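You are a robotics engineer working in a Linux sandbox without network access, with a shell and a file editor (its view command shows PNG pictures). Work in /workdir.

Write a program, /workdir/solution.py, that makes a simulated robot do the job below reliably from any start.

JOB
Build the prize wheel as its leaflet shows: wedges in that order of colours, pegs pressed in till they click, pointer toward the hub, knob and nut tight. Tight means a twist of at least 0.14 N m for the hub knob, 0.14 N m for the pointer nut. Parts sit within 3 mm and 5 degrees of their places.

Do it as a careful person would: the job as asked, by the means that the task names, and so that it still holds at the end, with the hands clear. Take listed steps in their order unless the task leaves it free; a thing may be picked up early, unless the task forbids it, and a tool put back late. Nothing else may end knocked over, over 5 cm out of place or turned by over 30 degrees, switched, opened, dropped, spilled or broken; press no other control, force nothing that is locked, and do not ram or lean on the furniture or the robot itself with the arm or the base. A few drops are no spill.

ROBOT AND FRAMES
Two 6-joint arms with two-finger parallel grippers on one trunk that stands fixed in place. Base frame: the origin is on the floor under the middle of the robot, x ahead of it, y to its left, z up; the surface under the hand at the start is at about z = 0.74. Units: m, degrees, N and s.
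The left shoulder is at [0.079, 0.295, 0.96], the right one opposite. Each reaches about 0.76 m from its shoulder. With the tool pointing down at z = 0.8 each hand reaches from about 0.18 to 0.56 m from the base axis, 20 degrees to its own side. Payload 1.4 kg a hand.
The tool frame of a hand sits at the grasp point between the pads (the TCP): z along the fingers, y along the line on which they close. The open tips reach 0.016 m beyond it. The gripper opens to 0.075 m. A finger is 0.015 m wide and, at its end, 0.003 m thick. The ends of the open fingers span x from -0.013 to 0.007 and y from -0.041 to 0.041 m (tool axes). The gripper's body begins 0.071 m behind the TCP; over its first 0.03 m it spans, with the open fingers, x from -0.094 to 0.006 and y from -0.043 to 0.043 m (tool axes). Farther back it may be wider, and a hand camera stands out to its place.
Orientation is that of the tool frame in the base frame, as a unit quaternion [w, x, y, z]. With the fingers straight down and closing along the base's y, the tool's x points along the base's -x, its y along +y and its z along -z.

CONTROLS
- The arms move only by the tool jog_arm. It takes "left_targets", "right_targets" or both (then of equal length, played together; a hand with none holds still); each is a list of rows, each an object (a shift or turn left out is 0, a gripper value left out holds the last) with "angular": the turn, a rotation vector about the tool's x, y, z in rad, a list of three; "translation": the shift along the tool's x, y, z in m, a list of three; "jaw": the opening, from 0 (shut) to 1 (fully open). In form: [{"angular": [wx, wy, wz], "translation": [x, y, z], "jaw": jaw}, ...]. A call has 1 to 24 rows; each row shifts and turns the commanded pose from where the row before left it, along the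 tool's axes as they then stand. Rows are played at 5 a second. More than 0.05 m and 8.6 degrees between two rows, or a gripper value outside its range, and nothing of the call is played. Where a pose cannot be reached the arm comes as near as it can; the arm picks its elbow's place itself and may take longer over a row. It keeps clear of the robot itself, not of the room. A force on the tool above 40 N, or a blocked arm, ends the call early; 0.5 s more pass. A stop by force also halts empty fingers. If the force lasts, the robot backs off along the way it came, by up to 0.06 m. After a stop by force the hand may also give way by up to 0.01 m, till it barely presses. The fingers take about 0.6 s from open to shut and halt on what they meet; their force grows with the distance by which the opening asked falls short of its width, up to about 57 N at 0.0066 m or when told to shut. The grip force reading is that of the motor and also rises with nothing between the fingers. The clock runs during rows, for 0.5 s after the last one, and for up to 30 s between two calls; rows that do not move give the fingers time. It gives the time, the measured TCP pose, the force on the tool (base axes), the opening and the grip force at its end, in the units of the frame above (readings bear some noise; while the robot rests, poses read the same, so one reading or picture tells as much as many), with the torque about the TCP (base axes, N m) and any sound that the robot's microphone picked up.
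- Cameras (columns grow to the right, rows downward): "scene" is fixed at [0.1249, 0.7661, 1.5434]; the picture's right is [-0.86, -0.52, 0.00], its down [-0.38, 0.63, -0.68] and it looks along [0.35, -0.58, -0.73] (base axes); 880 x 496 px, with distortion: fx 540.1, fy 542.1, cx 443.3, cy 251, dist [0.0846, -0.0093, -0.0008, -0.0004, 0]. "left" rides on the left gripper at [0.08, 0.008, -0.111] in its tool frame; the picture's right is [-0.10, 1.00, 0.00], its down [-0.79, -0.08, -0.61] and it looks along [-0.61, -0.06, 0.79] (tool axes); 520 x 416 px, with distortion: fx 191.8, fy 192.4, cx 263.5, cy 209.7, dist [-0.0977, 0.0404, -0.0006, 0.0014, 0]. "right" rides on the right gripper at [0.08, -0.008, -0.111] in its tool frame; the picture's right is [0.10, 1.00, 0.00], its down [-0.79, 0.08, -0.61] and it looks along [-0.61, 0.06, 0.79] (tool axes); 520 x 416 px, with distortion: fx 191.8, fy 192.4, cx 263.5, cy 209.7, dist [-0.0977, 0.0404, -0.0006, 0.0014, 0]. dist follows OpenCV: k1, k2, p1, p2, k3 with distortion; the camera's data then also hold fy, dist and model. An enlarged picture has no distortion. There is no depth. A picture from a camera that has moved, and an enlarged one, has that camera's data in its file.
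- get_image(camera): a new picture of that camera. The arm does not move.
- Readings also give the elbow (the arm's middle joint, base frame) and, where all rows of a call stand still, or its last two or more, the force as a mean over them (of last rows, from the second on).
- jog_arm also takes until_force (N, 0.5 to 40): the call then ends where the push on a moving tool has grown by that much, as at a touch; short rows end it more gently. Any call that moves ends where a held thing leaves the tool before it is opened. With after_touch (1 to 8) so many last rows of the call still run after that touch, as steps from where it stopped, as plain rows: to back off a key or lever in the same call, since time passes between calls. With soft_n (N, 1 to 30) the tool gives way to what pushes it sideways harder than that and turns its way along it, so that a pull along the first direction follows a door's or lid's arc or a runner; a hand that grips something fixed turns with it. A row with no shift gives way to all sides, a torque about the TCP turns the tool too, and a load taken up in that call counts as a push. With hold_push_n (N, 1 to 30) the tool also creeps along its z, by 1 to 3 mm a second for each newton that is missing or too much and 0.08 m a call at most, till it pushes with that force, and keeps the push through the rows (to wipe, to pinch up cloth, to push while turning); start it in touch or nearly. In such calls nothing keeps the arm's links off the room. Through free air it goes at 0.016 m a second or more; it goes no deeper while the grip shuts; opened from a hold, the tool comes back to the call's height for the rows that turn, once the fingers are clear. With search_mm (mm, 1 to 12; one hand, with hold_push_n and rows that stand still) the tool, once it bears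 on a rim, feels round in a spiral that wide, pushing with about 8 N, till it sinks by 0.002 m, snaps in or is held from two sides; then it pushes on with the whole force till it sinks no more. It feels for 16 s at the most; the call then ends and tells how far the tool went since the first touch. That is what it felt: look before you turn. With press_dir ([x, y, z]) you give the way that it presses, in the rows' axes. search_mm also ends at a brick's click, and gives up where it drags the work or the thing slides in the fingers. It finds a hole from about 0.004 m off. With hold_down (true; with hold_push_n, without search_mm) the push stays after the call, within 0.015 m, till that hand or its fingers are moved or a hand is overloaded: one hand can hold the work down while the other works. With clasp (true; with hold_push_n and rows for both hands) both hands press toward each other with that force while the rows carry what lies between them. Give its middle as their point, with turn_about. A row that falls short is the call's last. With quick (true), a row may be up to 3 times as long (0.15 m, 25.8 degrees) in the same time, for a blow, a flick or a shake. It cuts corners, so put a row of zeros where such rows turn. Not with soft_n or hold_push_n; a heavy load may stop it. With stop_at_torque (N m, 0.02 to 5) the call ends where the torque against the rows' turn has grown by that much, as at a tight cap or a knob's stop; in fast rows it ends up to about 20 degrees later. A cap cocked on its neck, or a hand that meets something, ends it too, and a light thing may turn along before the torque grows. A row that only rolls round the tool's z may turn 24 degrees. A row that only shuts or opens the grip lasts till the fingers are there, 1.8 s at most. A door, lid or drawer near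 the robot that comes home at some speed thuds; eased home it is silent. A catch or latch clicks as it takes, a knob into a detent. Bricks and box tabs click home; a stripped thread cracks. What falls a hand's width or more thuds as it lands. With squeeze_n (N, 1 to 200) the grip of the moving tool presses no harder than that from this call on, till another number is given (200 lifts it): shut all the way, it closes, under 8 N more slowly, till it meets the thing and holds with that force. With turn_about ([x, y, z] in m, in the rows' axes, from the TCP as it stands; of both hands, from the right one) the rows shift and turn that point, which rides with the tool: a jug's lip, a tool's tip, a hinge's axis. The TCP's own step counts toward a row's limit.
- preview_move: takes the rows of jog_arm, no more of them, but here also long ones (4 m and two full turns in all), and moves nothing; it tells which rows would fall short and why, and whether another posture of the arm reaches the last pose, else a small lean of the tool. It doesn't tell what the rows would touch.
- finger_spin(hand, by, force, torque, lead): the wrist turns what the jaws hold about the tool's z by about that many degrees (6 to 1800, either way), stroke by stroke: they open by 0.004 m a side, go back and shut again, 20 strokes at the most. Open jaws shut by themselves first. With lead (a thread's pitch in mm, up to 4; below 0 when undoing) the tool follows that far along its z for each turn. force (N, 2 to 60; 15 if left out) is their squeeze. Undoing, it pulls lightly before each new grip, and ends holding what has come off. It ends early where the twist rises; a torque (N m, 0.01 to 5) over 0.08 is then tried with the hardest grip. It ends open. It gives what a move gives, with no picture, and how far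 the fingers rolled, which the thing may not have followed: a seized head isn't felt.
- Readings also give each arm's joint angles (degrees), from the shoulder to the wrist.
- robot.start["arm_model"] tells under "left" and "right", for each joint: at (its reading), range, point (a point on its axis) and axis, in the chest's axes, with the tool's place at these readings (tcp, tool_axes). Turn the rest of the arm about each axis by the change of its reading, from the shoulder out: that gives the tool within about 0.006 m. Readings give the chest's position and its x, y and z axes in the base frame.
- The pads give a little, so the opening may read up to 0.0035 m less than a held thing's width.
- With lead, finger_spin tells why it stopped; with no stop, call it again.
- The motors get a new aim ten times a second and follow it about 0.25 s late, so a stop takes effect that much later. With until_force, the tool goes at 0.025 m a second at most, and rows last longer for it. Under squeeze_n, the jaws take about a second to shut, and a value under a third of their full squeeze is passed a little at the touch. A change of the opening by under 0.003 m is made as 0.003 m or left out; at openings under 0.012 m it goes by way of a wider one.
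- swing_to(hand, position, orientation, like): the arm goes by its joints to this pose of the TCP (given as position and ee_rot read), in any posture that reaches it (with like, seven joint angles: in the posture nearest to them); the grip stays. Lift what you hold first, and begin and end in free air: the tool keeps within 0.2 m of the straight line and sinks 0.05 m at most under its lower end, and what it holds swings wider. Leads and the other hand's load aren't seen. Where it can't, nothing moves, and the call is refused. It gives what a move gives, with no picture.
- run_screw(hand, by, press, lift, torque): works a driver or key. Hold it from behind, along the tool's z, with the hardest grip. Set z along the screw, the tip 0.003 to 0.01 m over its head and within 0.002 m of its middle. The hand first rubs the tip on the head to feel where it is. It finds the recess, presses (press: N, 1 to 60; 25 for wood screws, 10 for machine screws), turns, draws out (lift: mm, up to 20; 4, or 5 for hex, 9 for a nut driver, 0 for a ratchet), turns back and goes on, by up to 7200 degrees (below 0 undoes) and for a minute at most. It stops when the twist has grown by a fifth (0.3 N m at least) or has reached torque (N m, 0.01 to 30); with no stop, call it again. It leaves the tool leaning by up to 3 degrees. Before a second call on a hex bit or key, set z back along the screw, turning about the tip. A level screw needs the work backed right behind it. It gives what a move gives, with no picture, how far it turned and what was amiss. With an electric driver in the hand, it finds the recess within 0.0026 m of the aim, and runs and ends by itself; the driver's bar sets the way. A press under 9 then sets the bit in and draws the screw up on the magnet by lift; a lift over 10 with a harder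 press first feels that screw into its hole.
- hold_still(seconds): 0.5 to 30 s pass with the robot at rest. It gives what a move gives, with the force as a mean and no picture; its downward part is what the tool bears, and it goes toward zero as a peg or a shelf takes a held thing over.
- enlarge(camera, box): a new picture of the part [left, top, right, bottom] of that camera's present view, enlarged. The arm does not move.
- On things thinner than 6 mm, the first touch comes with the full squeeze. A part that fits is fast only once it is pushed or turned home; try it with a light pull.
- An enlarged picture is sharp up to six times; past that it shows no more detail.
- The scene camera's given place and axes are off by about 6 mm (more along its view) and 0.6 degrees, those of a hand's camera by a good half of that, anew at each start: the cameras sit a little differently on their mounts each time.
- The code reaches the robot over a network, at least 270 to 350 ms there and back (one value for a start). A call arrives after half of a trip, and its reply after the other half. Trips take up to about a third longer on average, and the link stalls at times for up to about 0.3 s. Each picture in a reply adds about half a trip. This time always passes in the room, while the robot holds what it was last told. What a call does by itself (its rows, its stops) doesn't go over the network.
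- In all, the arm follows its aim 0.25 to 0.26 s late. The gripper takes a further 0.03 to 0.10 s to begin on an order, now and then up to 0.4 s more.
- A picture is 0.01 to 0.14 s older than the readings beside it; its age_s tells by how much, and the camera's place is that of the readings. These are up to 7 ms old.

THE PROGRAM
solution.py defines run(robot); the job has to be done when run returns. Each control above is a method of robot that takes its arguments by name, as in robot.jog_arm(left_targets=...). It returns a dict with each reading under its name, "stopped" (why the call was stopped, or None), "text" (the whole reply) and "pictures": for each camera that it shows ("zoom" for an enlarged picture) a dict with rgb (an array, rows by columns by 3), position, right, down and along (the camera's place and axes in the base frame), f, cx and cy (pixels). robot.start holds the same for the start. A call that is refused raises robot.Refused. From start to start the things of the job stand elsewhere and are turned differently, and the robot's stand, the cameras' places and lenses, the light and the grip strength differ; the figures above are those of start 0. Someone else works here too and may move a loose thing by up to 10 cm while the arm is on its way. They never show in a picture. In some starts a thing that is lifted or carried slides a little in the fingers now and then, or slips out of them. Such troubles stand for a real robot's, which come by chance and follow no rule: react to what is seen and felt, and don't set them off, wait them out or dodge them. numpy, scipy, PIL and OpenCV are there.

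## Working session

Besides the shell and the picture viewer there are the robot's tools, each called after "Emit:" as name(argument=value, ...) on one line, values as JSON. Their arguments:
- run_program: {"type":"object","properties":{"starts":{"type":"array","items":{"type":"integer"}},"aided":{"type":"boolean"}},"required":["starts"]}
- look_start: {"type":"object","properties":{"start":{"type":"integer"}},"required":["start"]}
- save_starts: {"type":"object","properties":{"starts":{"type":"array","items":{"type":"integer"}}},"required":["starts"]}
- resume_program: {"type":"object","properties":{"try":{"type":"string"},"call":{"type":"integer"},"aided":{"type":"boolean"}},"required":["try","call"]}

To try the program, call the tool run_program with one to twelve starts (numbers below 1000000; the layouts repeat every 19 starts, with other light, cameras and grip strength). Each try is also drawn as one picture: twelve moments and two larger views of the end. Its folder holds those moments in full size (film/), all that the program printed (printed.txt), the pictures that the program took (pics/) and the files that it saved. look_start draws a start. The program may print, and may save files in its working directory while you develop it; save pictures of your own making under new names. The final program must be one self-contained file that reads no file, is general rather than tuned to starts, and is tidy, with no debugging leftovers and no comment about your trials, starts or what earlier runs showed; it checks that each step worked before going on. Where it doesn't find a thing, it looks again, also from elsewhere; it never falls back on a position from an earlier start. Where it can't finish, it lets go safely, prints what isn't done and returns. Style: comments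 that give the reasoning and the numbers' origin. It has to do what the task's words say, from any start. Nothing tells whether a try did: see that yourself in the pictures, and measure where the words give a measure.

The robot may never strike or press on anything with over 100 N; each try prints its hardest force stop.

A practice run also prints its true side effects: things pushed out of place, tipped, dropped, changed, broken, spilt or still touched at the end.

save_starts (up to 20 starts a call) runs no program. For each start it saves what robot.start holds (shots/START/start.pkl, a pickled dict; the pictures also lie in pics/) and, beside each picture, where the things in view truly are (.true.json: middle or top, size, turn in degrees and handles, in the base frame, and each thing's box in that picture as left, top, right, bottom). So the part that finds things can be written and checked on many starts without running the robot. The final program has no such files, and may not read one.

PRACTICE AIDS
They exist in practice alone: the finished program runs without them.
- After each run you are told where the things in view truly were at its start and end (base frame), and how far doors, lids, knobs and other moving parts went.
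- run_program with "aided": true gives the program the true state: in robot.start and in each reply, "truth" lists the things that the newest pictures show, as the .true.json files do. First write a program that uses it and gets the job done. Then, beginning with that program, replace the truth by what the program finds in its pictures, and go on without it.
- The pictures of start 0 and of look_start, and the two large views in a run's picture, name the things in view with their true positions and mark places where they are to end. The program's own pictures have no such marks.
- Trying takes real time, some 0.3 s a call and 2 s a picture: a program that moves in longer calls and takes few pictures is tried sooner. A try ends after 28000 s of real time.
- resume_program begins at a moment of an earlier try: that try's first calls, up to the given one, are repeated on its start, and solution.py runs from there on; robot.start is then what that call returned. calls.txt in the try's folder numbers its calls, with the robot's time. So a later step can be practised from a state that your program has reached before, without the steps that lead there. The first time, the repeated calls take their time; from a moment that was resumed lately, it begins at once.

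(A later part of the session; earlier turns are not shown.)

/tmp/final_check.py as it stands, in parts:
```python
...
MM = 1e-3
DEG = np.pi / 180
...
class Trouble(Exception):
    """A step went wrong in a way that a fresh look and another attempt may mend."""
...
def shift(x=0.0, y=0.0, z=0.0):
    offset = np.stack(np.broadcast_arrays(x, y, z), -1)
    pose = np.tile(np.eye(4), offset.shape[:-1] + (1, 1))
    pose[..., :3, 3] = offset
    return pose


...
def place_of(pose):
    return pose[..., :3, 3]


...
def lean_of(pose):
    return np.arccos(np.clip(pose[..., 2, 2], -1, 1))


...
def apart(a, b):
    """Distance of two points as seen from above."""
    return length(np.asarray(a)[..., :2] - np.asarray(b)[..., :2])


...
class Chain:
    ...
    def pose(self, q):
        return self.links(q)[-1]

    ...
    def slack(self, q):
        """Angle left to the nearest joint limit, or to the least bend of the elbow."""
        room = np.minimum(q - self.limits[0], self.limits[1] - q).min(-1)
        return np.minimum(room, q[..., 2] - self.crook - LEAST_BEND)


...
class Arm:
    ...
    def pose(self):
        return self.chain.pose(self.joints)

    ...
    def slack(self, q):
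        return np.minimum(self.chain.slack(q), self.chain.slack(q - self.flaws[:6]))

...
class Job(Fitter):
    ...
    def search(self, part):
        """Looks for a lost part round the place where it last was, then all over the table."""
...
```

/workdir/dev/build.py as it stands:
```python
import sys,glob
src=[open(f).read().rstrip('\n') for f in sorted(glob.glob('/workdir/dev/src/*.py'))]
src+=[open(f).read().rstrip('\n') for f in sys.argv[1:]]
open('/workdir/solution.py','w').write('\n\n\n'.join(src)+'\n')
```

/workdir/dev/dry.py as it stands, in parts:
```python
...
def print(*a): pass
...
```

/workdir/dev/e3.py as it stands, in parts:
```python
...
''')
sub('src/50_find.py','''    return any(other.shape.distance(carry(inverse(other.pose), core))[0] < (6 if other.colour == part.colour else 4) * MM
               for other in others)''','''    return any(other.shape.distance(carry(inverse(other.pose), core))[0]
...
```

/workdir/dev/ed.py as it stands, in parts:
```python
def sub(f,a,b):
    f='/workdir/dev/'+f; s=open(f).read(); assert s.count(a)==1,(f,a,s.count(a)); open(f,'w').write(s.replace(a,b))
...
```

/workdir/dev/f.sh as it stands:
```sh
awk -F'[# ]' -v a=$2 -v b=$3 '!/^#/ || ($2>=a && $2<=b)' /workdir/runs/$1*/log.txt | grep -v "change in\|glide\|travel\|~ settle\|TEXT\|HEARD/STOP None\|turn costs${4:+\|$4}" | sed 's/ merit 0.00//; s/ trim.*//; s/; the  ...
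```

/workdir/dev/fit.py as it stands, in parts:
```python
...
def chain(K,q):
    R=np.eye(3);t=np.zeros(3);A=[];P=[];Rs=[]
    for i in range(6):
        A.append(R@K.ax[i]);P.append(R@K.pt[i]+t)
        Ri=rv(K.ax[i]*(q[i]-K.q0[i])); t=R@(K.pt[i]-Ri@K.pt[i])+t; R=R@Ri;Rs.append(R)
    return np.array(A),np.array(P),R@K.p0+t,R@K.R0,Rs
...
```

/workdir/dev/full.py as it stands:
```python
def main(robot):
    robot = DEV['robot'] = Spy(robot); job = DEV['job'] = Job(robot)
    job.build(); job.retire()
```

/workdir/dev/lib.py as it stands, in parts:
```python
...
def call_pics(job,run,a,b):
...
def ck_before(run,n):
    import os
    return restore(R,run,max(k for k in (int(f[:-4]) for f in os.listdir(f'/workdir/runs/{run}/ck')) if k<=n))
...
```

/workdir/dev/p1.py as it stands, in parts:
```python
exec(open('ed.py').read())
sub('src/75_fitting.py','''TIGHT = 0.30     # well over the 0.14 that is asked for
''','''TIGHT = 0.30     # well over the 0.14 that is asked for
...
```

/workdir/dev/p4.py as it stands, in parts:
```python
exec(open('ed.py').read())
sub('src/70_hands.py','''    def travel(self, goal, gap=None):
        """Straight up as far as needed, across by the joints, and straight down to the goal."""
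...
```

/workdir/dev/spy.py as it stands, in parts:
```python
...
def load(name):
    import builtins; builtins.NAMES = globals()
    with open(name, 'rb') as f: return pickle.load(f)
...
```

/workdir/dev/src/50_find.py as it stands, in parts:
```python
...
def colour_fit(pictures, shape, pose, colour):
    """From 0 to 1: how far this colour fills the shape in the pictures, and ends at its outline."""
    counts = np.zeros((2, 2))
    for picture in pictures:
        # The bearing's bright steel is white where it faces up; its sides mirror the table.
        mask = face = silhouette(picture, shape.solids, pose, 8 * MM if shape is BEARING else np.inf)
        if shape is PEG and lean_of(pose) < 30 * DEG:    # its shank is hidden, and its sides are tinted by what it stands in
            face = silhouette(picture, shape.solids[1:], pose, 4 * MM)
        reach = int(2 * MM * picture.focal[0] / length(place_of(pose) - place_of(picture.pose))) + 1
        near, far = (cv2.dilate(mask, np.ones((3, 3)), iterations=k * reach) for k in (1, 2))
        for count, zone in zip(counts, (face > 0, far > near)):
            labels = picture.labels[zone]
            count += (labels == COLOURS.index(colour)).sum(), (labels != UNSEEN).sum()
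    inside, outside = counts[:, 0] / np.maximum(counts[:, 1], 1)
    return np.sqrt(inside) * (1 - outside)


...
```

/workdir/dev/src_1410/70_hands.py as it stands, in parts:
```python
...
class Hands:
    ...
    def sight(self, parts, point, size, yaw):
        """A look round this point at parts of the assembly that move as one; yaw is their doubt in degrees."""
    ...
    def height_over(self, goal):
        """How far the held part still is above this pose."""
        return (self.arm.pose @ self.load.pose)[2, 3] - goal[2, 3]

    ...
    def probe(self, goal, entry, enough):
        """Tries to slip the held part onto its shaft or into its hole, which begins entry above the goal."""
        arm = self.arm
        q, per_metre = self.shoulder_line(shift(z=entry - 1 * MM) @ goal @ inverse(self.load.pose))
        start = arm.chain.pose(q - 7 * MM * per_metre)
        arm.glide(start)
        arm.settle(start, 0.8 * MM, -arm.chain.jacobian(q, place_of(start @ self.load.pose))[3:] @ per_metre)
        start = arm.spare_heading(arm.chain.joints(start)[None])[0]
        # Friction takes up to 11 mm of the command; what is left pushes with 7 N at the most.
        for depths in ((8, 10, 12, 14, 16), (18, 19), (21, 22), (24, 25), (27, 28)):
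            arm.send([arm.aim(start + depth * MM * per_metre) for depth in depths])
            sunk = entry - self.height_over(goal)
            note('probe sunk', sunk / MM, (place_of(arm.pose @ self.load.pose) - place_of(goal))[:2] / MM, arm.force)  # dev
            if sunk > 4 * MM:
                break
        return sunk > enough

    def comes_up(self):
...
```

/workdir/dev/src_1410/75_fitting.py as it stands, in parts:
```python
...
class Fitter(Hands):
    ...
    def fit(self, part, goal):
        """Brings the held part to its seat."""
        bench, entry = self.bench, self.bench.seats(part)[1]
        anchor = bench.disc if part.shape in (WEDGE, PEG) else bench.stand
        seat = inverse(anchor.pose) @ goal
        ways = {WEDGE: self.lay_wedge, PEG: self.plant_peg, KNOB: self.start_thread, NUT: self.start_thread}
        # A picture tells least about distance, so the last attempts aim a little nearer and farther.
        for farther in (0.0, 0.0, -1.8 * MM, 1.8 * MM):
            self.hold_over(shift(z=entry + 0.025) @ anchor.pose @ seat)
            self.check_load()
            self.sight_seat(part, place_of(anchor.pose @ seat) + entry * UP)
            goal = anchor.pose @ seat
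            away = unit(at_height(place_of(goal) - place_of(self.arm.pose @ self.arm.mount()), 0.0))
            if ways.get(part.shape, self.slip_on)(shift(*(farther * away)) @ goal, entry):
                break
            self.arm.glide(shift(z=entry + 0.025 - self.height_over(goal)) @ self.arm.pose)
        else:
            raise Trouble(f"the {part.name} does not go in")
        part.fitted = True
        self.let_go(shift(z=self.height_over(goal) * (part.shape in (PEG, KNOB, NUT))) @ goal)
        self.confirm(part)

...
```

```bash
cd /workdir; cat dev/src/10_chain.py; sed -n 1,17p dev/src/60_plan.py; sed -n 40,126p dev/src/60_plan.py
```

```text
# ---------------------------------------------------------------------------------------------
# The arm's geometry
# ---------------------------------------------------------------------------------------------

LEAST_BEND = 12 * DEG    # with an elbow any straighter, a millimetre of reach takes whole degrees


class Chain:
    """Closed-form kinematics of one arm, with its lengths taken from robot.start["arm_model"].

    Joints: heading, shoulder, elbow, wrist pitch, wrist swing, roll. They are signed alike for both
    arms (the readings are mirrored), and the swing is zero when the hand is straight.
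    Poses are given in the table's frame, whose z is zero on the table; seat is the base frame in it.
    """

    seat = shift(z=-0.74)

    def __init__(self, start, side):
        model = start["arm_model"][side]
        point, axis = np.array(model["point"]), np.array(model["axis"])
        chest = np.array(start["chest position"])
        self.mirror = axis[0, 2]
        self.base = chest + [point[0, 0], point[0, 1], point[1, 2]]
        self.shoulder = apart(point[1], point[0])
        self.upper = length(point[3] - point[1])
        forearm = point[4] - point[3]
        self.fore = length(forearm)
        self.crook = (model["at"][1] + model["at"][3]) * DEG - np.arccos(forearm[2] / self.fore)
        wrist = point[5] + axis[5] * np.dot(point[6] - point[5], axis[5])
        self.wrist = length(wrist - point[4])
        self.tool = np.array(model["tool_axes"]) @ (model["tcp"] - wrist)
        self.limits = np.sort([self.signed(ends) for ends in np.transpose(model["range"])], axis=0)
        tool = shift(*(chest + model["tcp"]))
        tool[:3, :3] = Rotation.from_matrix(np.transpose(model["tool_axes"])).as_matrix()
        self.mount = inverse(tool) @ camera_pose(start["pictures"][side])

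    def signed(self, readings):
        a = np.asarray(readings) * DEG
        return np.array([self.mirror * a[0], a[1], a[3], a[4],
                         self.mirror * (a[5] - np.pi / 2), self.mirror * a[6]])

    def links(self, q):
        """The frame of each joint, and last that of the tool."""
        q = np.moveaxis(np.asarray(q), -1, 0)
        steps = (self.seat @ shift(*self.base) @ turn(2, q[0]), shift(self.shoulder) @ turn(1, q[1]),
                 shift(z=self.upper) @ turn(1, q[2] - self.crook),
                 shift(z=self.fore) @ turn(1, q[3] + self.crook),
                 shift(z=self.wrist) @ turn(0, q[4]), turn(2, q[5]), shift(*self.tool))
        return list(itertools.accumulate(steps, np.matmul))

    def pose(self, q):
        return self.links(q)[-1]

    def jacobian(self, q, point):
        """Rows: turn and shift of a point that rides on the hand; columns: joints."""
        frames = self.links(q)
        axes = np.array([frame[:3, k] for frame, k in zip(frames, (2, 1, 1, 1, 0, 2))])
        arms = point - np.array([place_of(frame) for frame in frames[:6]])
        return np.hstack([axes, np.cross(axes, arms)]).T

    def joints(self, pose, least_bend=0.0):
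        """Elbow-up joints for a pose; one beyond its reach is pointed at, with the least bend."""
        pose = inverse(self.seat) @ pose
        centre = place_of(pose) - pose[..., :3, :3] @ self.tool - self.base
        heading = np.arctan2(centre[..., 1], centre[..., 0])
        local = turn(2, -heading) @ pose
        pitch = np.arctan2(local[..., 0, 2], local[..., 2, 2]) % (2 * np.pi)
        out = length(centre[..., :2]) - self.shoulder - self.wrist * np.sin(pitch)
        high = centre[..., 2] - self.wrist * np.cos(pitch)
        cosine = (out ** 2 + high ** 2 - self.upper ** 2 - self.fore ** 2) / (2 * self.upper * self.fore)
        bend = np.arccos(np.clip(cosine, -1, np.cos(least_bend)))
        shoulder = np.arctan2(out, high) - np.arctan2(self.fore * np.sin(bend),
                                                      self.upper + self.fore * np.cos(bend))
        elbow = bend + self.crook
        return np.stack([heading, shoulder, elbow, pitch - shoulder - elbow,
                         -np.arcsin(np.clip(local[..., 1, 2], -1, 1)),
                         np.arctan2(local[..., 1, 0], local[..., 1, 1])], -1)

    def steps(self, start, end, stride):
        """Joint angles along the way, at most stride apart (a turn of 8 degrees counts as 45 mm)."""
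        poses = self.pose(np.linspace(start, end, 9))
        moves = np.array([difference(b, a) for a, b in zip(poses, poses[1:])])
        far = 8 * max(length(moves[:, 3:]).max(), length(moves[:, :3]).max() * 45 * MM / (8 * DEG))
        return np.linspace(start, end, int(far / stride) + 2)[1:]

    def slack(self, q):
        """Angle left to the nearest joint limit, or to the least bend of the elbow."""
        room = np.minimum(q - self.limits[0], self.limits[1] - q).min(-1)
        return np.minimum(room, q[..., 2] - self.crook - LEAST_BEND)


def camera_pose(picture):
    pose = shift(*picture["position"])
    axes = np.transpose([picture["right"], picture["down"], picture["along"]])
    pose[:3, :3] = Rotation.from_matrix(axes).as_matrix()
    return pose
# ---------------------------------------------------------------------------------------------
# Choosing the arm, the grip and, where one grip will not do, a spot to put the part down between
# ---------------------------------------------------------------------------------------------

# The tool's pose and the part's width as the open fingers come down, and when they have closed.
Grip = collections.namedtuple("Grip", "approach span hold width")
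Leg = collections.namedtuple("Leg", "cost part arm grip goal final")
NO_LEG = Leg(np.inf, None, None, None, None, False)
OPENINGS = np.array([9, 4]) * MM     # room beside each finger: as liked, and the least
REGRIP_COST, ROUGH_COST = 2.5, 2.5   # in the units of strain()
STROKE = turn(2, -np.linspace(0, 52, 9) * DEG)


def opened(width, room):
    return np.minimum(width + 2 * room, FULL_GAP)


            left = np.nonzero(np.isinf(extra))[0]
            for batch in np.array_split(left, len(left) // 200 + 1):
                extra[batch[obstacles.clears(poses[batch], opened(width, room), ease)]] = price
        cost[these] = extra[back]
    return cost


def grip_costs(arms, obstacles, grips, poses, rise=0.03):
    """By arm, pose of the part and grip. Without obstacles, only the reach counts."""
    tools = poses[:, None] @ grips.tools
    cost = np.array([strain(arm, tools, rise) for arm in arms])
    if obstacles is not None:
        cost += crowding(obstacles, tools, grips.widths, np.isfinite(cost).any(0))
    return cost


def stroke_costs(arms, obstacles, grips, poses, rise=0.03):
    """Like grip_costs, for turning the part clockwise from straight above. An elbow that is nearly
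    straight would drag the stand about with the least error."""
    costs = [grip_costs(arms, obstacles, grips, poses @ step, rise) for step in STROKE[[0, 4, -1]]]
    tools = poses[:, None] @ grips.tools
    bend = np.array([arm.chain.joints(poses[:, None] @ STROKE[[0, -1], None, None] @ grips.tools)[..., 2].min(0)
                     - arm.chain.crook for arm in arms])
    stiff = 8 * np.maximum(1 - bend / (65 * DEG), 0) ** 2
    return np.where(lean_of(tools) > 179 * DEG, np.max(costs, axis=0) + stiff, np.inf)


def cheapest(costs):
    return np.unravel_index(costs.argmin(), costs.shape)


def best_of(legs):
    return min(legs, key=lambda leg: leg.cost, default=NO_LEG)


def free_spots(arms, room, part, lie):
    """Poses on the table where the part could lie like this, with their costs. room: map of the free radius."""
    lies = turn(2, np.arange(0, 360, 20 if part.period or abs(lie[2, 2]) < 0.99 else 360) * DEG) @ lie
    places, points = at_height(CELLS[::5, ::5][room[::5, ::5] > 14 * MM], 0.0), skin(part.shape.solids, 14 * MM)
    spare = np.transpose([room[cell_of(places[:, None] + carry(lie, points))].min(1) for lie in lies])
    cost = np.where(spare > 7 * MM, 2 * np.maximum(1 - spare / 0.045, 0) ** 2, np.inf)
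    cost += 1.5 * apart(places, place_of(part.pose))[:, None]
    # Some spots are for the left hand's reach, some for the right's, some for both.
    far = np.array([np.maximum(apart(places, arm.chain.base) - 0.45, 0) for arm in arms])
    keep = np.zeros(len(places), bool)
    for beyond in (far[0], far[1], far.max(0)):
        rank = cost.min(1) + 12 * beyond
        for _ in range(14):
            keep[rank.argmin()] = True
            rank[apart(places, places[rank.argmin()]) < 25 * MM] = np.inf
    place, lie = np.nonzero(keep[:, None] & np.isfinite(cost))
    return upright(places[place]) @ lies[lie], cost[place, lie]


def by_way_of_spot(arms, around, obstacles, spots, part, rough, finish, limit):
    """The cheapest move, below this limit, to a spot from which the part can go on.

    around and obstacles are what is in the way where it is taken and where it is put down.
    """
    rest, (poses, prices) = part.rest, spots
    reaching, holding = (rest.rough, rest.squared) if rough else (rest.firm, rest.firm)
    start = grip_costs(arms, around, reaching, part.pose[None]) + REGRIP_COST + rough * ROUGH_COST
    usable = np.nonzero(np.isfinite(start).any((0, 1)))[0]
    if start.min() + finish.min() >= limit:
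        return NO_LEG
    start, held = start[..., usable], Grips(holding.tools[usable], holding.widths[usable])

    def costs(obstacles, these):
        down = start + grip_costs(arms, obstacles, held, poses[these])
        up = grip_costs(arms, obstacles, rest.firm, poses[these])
        # If need be, it is put down once more on the way.
        onward = np.minimum((up + finish).min((0, 2)), up.min((0, 2)) + finish.min() + 3 * REGRIP_COST)
        return down + (onward + prices[these])[:, None]

    best, bounds = NO_LEG, costs(None, slice(None)).min((0, 2))
    for tried, k in enumerate(np.argsort(bounds)):
        if bounds[k] >= min(best.cost, limit) - 0.002 * tried:
            break
        total = costs(obstacles, [k])
        if total.min() < min(best.cost, limit):
            side, _, grip = cheapest(total)
            best = Leg(total.min(), part, arms[side], grip_of(reaching, holding, usable[grip]), poses[k], False)
    return best


def grip_of(reaching, holding, k):
    return Grip(reaching.tools[k], reaching.widths[k], holding.tools[k], holding.widths[k])
```

```bash
cd /workdir; grep -h "probe sunk" runs/05[123]*/log.txt | python3 -c "
import sys,re,numpy as np
v=[(float(l.split()[3]),np.hypot(*map(float,re.search(r'\[(.*?)\]',l)[1].split()))) for l in sys.stdin]
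v=np.array(v); s=v[v[:,0]>4][:,1]; print(len(s),np.sort(s)[-12:].round(1))"; W=150 bash dev/f.sh 053_start64 1038 1190 | grep -v "inspect\|settle\|travel\|relocate" | grep -v "T pointer" | head -90 | awk 'NR<=200' | grep -v "probe sunk" ; grep "probe sunk\|T pointer" runs/053_start64/log.txt | awk -F'[# ]' '$2>1038 && $2<1190' | awk '/T pointer/{t=$0} /probe/{if(t!=""){print t; t=""}; printf "%s ", $4} END{print ""}' | cut -c1-150; grep " T .*stand" runs/053_start64/log.txt | tail -4 | cut -c1-100
```

```text
355 [ 2.8  2.8  2.8  2.9  2.9  3.1  3.3  3.6  3.8  4.6  5.2 20.6]
#1038 spot post q 0.68 merit 0.51 [-0.0 -1.2 -0.9] [0.2 0.1 1.4]
#1038 CHECKPOINT
#1038 PLAN pointer left cost 1.65 final True tilt 37.00 width 16.20 span 16.20
#1043 spot pointer q 0.85 merit 0.85 [0.1 0.1 0.2] [3.6 -1.8 -2.0]
#1046 reach pointer [-1.2 0.4 -0.1]
#1047 gap 15.10 of 16.20
#1051 held pointer q 0.86 [0.2 -0.3 -0.7] [0.7 -0.9 -1.4]
#1052 sight stand q 0.52 [-0.4 -0.1 -0.1] [1.5 -5.5 0.8]
#1064 held pointer q 0.89 [-0.1 0.1 0.1] [-0.1 -0.5 -0.2]
#1065 sight stand q 0.54 [0.0 -0.1 -0.6] [1.2 -0.7 -0.2]
#1077 held pointer q 0.89 [-0.0 0.0 0.1] [-0.1 -0.2 -0.1]
#1078 sight stand q 0.54 [-0.0 0.0 -0.5] [0.9 0.2 -0.1]
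#1085 lower 15.23 -> 10.35 push 0.00 [1.0 -1.6] 4.70
#1086 lower 10.35 -> 8.77 push 3.00 [0.8 -1.2] 7.60
#1087 lower 8.77 -> 7.93 push 6.00 [0.6 -0.6] 11.60
#1092 held pointer q 0.88 [0.0 0.1 0.1] [-0.0 -0.1 -0.1]
#1093 sight stand q 0.55 [0.0 0.0 -0.3] [0.7 0.1 -0.1]
#1101 TROUBLE the pointer does not go in
#1106 lower 32.68 -> 16.63 push 0.00 [-2.0 0.3] 1.60
#1107 lower 16.63 -> 1.16 push 0.00 [-1.1 0.1] 1.70
#1109 CHECKPOINT
#1129 CHECKPOINT
#1129 PLAN pointer left cost 2.39 final True tilt 37.00 width 16.20 span 16.20
#1134 spot pointer q 0.83 merit 0.82 [-0.1 0.1 0.3] [-1.2 1.1 -1.6]
#1137 reach pointer [-0.0 0.1 0.4]
#1138 gap 15.10 of 16.20
#1142 held pointer q 0.87 [0.2 0.1 0.6] [0.6 -0.4 -1.1]
#1143 sight stand q 0.53 [-0.2 -0.2 0.1] [2.4 -4.8 0.4]
#1155 held pointer q 0.87 [0.0 -0.1 -0.0] [-0.0 -0.2 -0.2]
#1156 sight stand q 0.57 [0.0 0.0 -0.7] [0.5 -0.6 -0.4]
#1168 held pointer q 0.87 [-0.0 0.1 -0.0] [-0.0 -0.1 -0.1]
#1169 sight stand q 0.58 [-0.0 -0.0 -0.5] [0.5 -0.5 0.0]
#1176 lower 15.53 -> 3.41 push 0.00 [0.2 0.1] 2.20
#1177 lower 3.41 -> 1.93 push 0.00 [0.5 -0.2] 4.90
#1178 lower 1.93 -> 0.87 push 3.00 [-0.1 0.3] 6.40
#1181 spot pointer q 0.77 merit 0.71 [-10.7 0.8 1.4] [-0.3 1.8 4.5]
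#1181 CHECKPOINT
#1055 ~ T pointer(437,-119,106 y-94 t1)
-2.43 -2.03 -1.80 -1.52 -1.10 #1068 ~ T pointer(437,-120,105 y-95 t1)
-1.93 -1.63 -1.72 -1.44 -1.50 #1082 ~ T pointer(436,-116,103 y-95 t0)
0.53 #1083 ~ T pointer(436,-116,101 y-95 t0)
2.51 #1084 ~ T pointer(436,-116,99 y-95 t0)
4.47 #1096 ~ T pointer(437,-120,105 y-96 t1)
-2.13 -1.75 -1.41 -1.68 -1.18 #1145 ~ T pointer(437,-118,106 y-95 t1)
-2.18 -2.01 -1.26 -1.44 -1.40 #1159 ~ T pointer(437,-119,105 y-96 t1)
-1.94 -1.75 -1.37 -1.29 -1.33 #1174 ~ T pointer(437,-116,104 y-96 t0)
-0.80 #1175 ~ T pointer(436,-115,99 y-96 t0)
4.17 
#1 ~ T stand(562,-34,50 y-95 t0) bearing(328,-53,6 y0 t0) disc(600,289,16 y12 t0) wedge(594,-234,6 y
#106 T stand(441,-59,50 y-95 t0)
#1295 T stand(438,-61,50 y-95 t0)
```

```bash
cd /workdir; cat > /tmp/s.py <<'E'
import glob,re,collections,numpy as np
for run in sorted(glob.glob('/workdir/runs/04[4-8]*')+glob.glob('/workdir/runs/05[1-9]*')):
    try: L=open(run+'/log.txt').read().split('\n')
    except: continue
    for i,l in enumerate(L):
        if ' PLAN ' in l and 'final True' in l:
            name=re.search(r'PLAN (.*) (left|right) ',l); kind=re.sub(r' \d','',name[1]).split()[-1]
            if kind in('wedge','knob','nut'): continue
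            att=[];T=None
            for x in L[i+1:]:
                if 'CHECKPOINT' in x: break
                m=re.search(r'~ T .*?'+kind+r'\((-?\d+),(-?\d+),(-?\d+)',x)
                if m: T=np.array(m.groups(),float)
                if ' held ' in x: att.append([])
                if 'probe sunk' in x and T is not None: att[-1].append((float(x.split()[3]),T))
            att=[a for a in att if a]
            if len(att)>1:
                ok=att[-1][-1][0]>4
                end=T if ok else None
                base=np.array([79,295*(1 if name[2]=='left' else -1)])
                out=[]
                for a in att[:-1] if ok else att:
                    s,P=a[min(2,len(a)-1)]; r=(P[:2]-base)/np.linalg.norm(P[:2]-base)
                    e=(P-end)[:2] if ok else np.full(2,np.nan)
                    out.append('s%.1f r%.0f c%.0f'%(s,e@r,r[0]*e[1]-r[1]*e[0]))
                print(run[14:].replace('start',''),l.split()[0],kind,name[2][0],'tilt',l.split('tilt')[1].split()[0][:2],' | '.join(out))
E
python3 /tmp/s.py
```

```text
044_21 #1083 pointer r tilt 16 s1.7 r-1 c-3
044_23 #740 peg l tilt 23 s1.0 r2 c1
044_23 #1181 pointer l tilt 16 s0.4 r2 c-2
045_25 #952 post l tilt 37 s6.8 r0 c0
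045_49 #447 peg r tilt 28 s1.1 r-3 c-9 | s1.7 r-2 c-5
046_32 #383 peg l tilt 20 s2.7 rnan cnan | s2.5 rnan cnan | s1.9 rnan cnan | s2.5 rnan cnan
046_32 #502 peg l tilt 20 s2.5 r1 c-2
047_35 #979 post r tilt 24 s2.3 r5 c-5
047_35 #1024 pointer l tilt 16 s-0.2 rnan cnan | s-0.5 rnan cnan | s-0.8 rnan cnan | s0.0 rnan cnan
047_35 #1104 pointer l tilt 24 s6.8 r0 c0
047_36 #1103 pointer r tilt 31 s1.5 r1 c-3 | s1.8 r3 c-3
051_45 #425 peg l tilt 20 s1.7 r1 c1
051_46 #1091 pointer r tilt 0. s1.0 r3 c-1
051_51 #932 pointer l tilt 16 s8.4 r-2 c1
051_53 #979 pointer l tilt 37 s-0.5 r2 c-0
051_54 #444 peg l tilt 42 s1.7 rnan cnan | s1.1 rnan cnan | s0.9 rnan cnan | s1.1 rnan cnan
052_55 #549 peg r tilt 20 s1.8 rnan cnan | s1.4 rnan cnan | s1.9 rnan cnan | s1.7 rnan cnan
052_57 #692 peg l tilt 28 s-2.0 rnan cnan | s0.5 rnan cnan | s1.4 rnan cnan | s0.6 rnan cnan
052_62 #1124 pointer r tilt 31 s1.0 r2 c-3
052_66 #491 peg r tilt 11 s1.3 r2 c-2
052_66 #545 peg l tilt 42 s-0.9 r2 c8
053_63 #428 peg l tilt 28 s2.1 r-1 c2
053_63 #1009 post l tilt 37 s6.9 r1 c0
053_64 #1038 pointer l tilt 37 s-1.8 rnan cnan | s-1.7 rnan cnan | s4.5 rnan cnan | s-1.4 rnan cnan
053_64 #1129 pointer l tilt 37 s-1.3 r2 c-1 | s-1.4 r3 c-1
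053_70 #434 peg l tilt 20 s1.8 r1 c-0
053_70 #595 peg l tilt 28 s1.5 r-2 c8
053_73 #1137 pointer r tilt 2. s2.9 r-1 c-2 | s3.2 r1 c0 | s3.2 r-3 c-4
053_75 #874 collar l tilt 24 s2.7 r13 c2 | s0.7 r14 c1 | s3.1 r12 c2
053_76 #182 disc l tilt 31 s5.1 rnan cnan | s4.0 rnan cnan
053_76 #766 peg l tilt 28 s1.1 r3 c3
```

```bash
cd /workdir/dev; cat > /tmp/e.py <<'E'
exec(open('ed.py').read())
sub('src/70_hands.py','''        start = arm.chain.pose(q - 7 * MM * per_metre)
''','''        if arm.slack(q - 7 * MM * per_metre) < 0:
            raise Trouble(f"the {self.load.part.name} has turned in the fingers by more than the arm can make up for")
        start = arm.chain.pose(q - 7 * MM * per_metre)
''')
sub('src/70_hands.py','''        return sunk > enough
''','''        return sunk > enough and apart(place_of(arm.pose @ self.load.pose), place_of(goal)) < 6 * MM
''')
sub('src/75_fitting.py','''        # A picture tells least about distance, so the last attempts aim a little nearer and farther.
''','''        # A picture tells least about distance, so the last attempts aim a little nearer and farther.
        felt = 0.0
''')
sub('src/75_fitting.py','''(shift(*(farther * away)) @ goal, entry):
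                break
''','''(shift(*((felt + farther) * away)) @ goal, entry):
                break
            # On top of a shaft a part seems to sink by 1.3 mm. If less, the shaft is nearer along the line of sight.
            sunk = entry - self.height_over(goal)
            if part.shape not in ways and sunk < 4 * MM:
                felt = np.clip(sunk - 1.3 * MM, -2.5 * MM, 2.5 * MM)
''')
sub('src/50_find.py',"    # its shank is hidden, and its sides are tinted by what it stands in","    # its shank is hidden, its sides tinted by what it stands in")
E
python3 /tmp/e.py; cd ..; sed -n '/^936 /p;/^890 /p' runs/053_start75/calls.txt | cut -c1-200; cat > /tmp/a.py <<'E'
exec(open('/workdir/dev/lib.py').read())
run='053_start75'
job=ck_before(run,874)
for p in call_pics(job,run,885,930): print(p.call, p.arm.side, (p.joints/DEG).round(), p.arm.slack(p.joints)/DEG, (np.pi-lean_of(p.tool))/DEG)
E
python3 /tmp/a.py
```

```text
890 2164.1 s jog_arm
936 2261.6 s jog_arm
885 left [-42.  60.  42.  60.  13.  31.] 15.393788170926676 22.494662132713056
886 left [-42.  60.  42.  60.  13.  31.] 15.227747276086511 22.585570195563335
898 left [-42.  65.  32.  66.  11.  31.] 5.8230604923835125 20.401011228535456
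899 left [-42.  65.  32.  66.  11.  31.] 5.814085314585133 20.40039749640031
911 left [-42.  66.  29.  69.  11.  31.] 2.496735856879067 19.88142651149749
912 left [-42.  66.  29.  69.  11.  31.] 2.4621501303783715 19.875725226809553
928 left [-43.  69.  22.  74.  11.  30.] -4.204688926220813 18.242171000491453
929 left [-43.  69.  22.  74.  11.  30.] -4.184859560477384 18.242709318363815
```

```bash
cd /workdir; python3 dev/final.py /tmp/final_check.py | tail -5; python3 dev/build.py dev/spy.py dev/full.py; python3 -c "import ast;ast.parse(open('/workdir/solution.py').read())"
```

```text
undefined []
unused local colour_fit count
2531 lines; long: []
```

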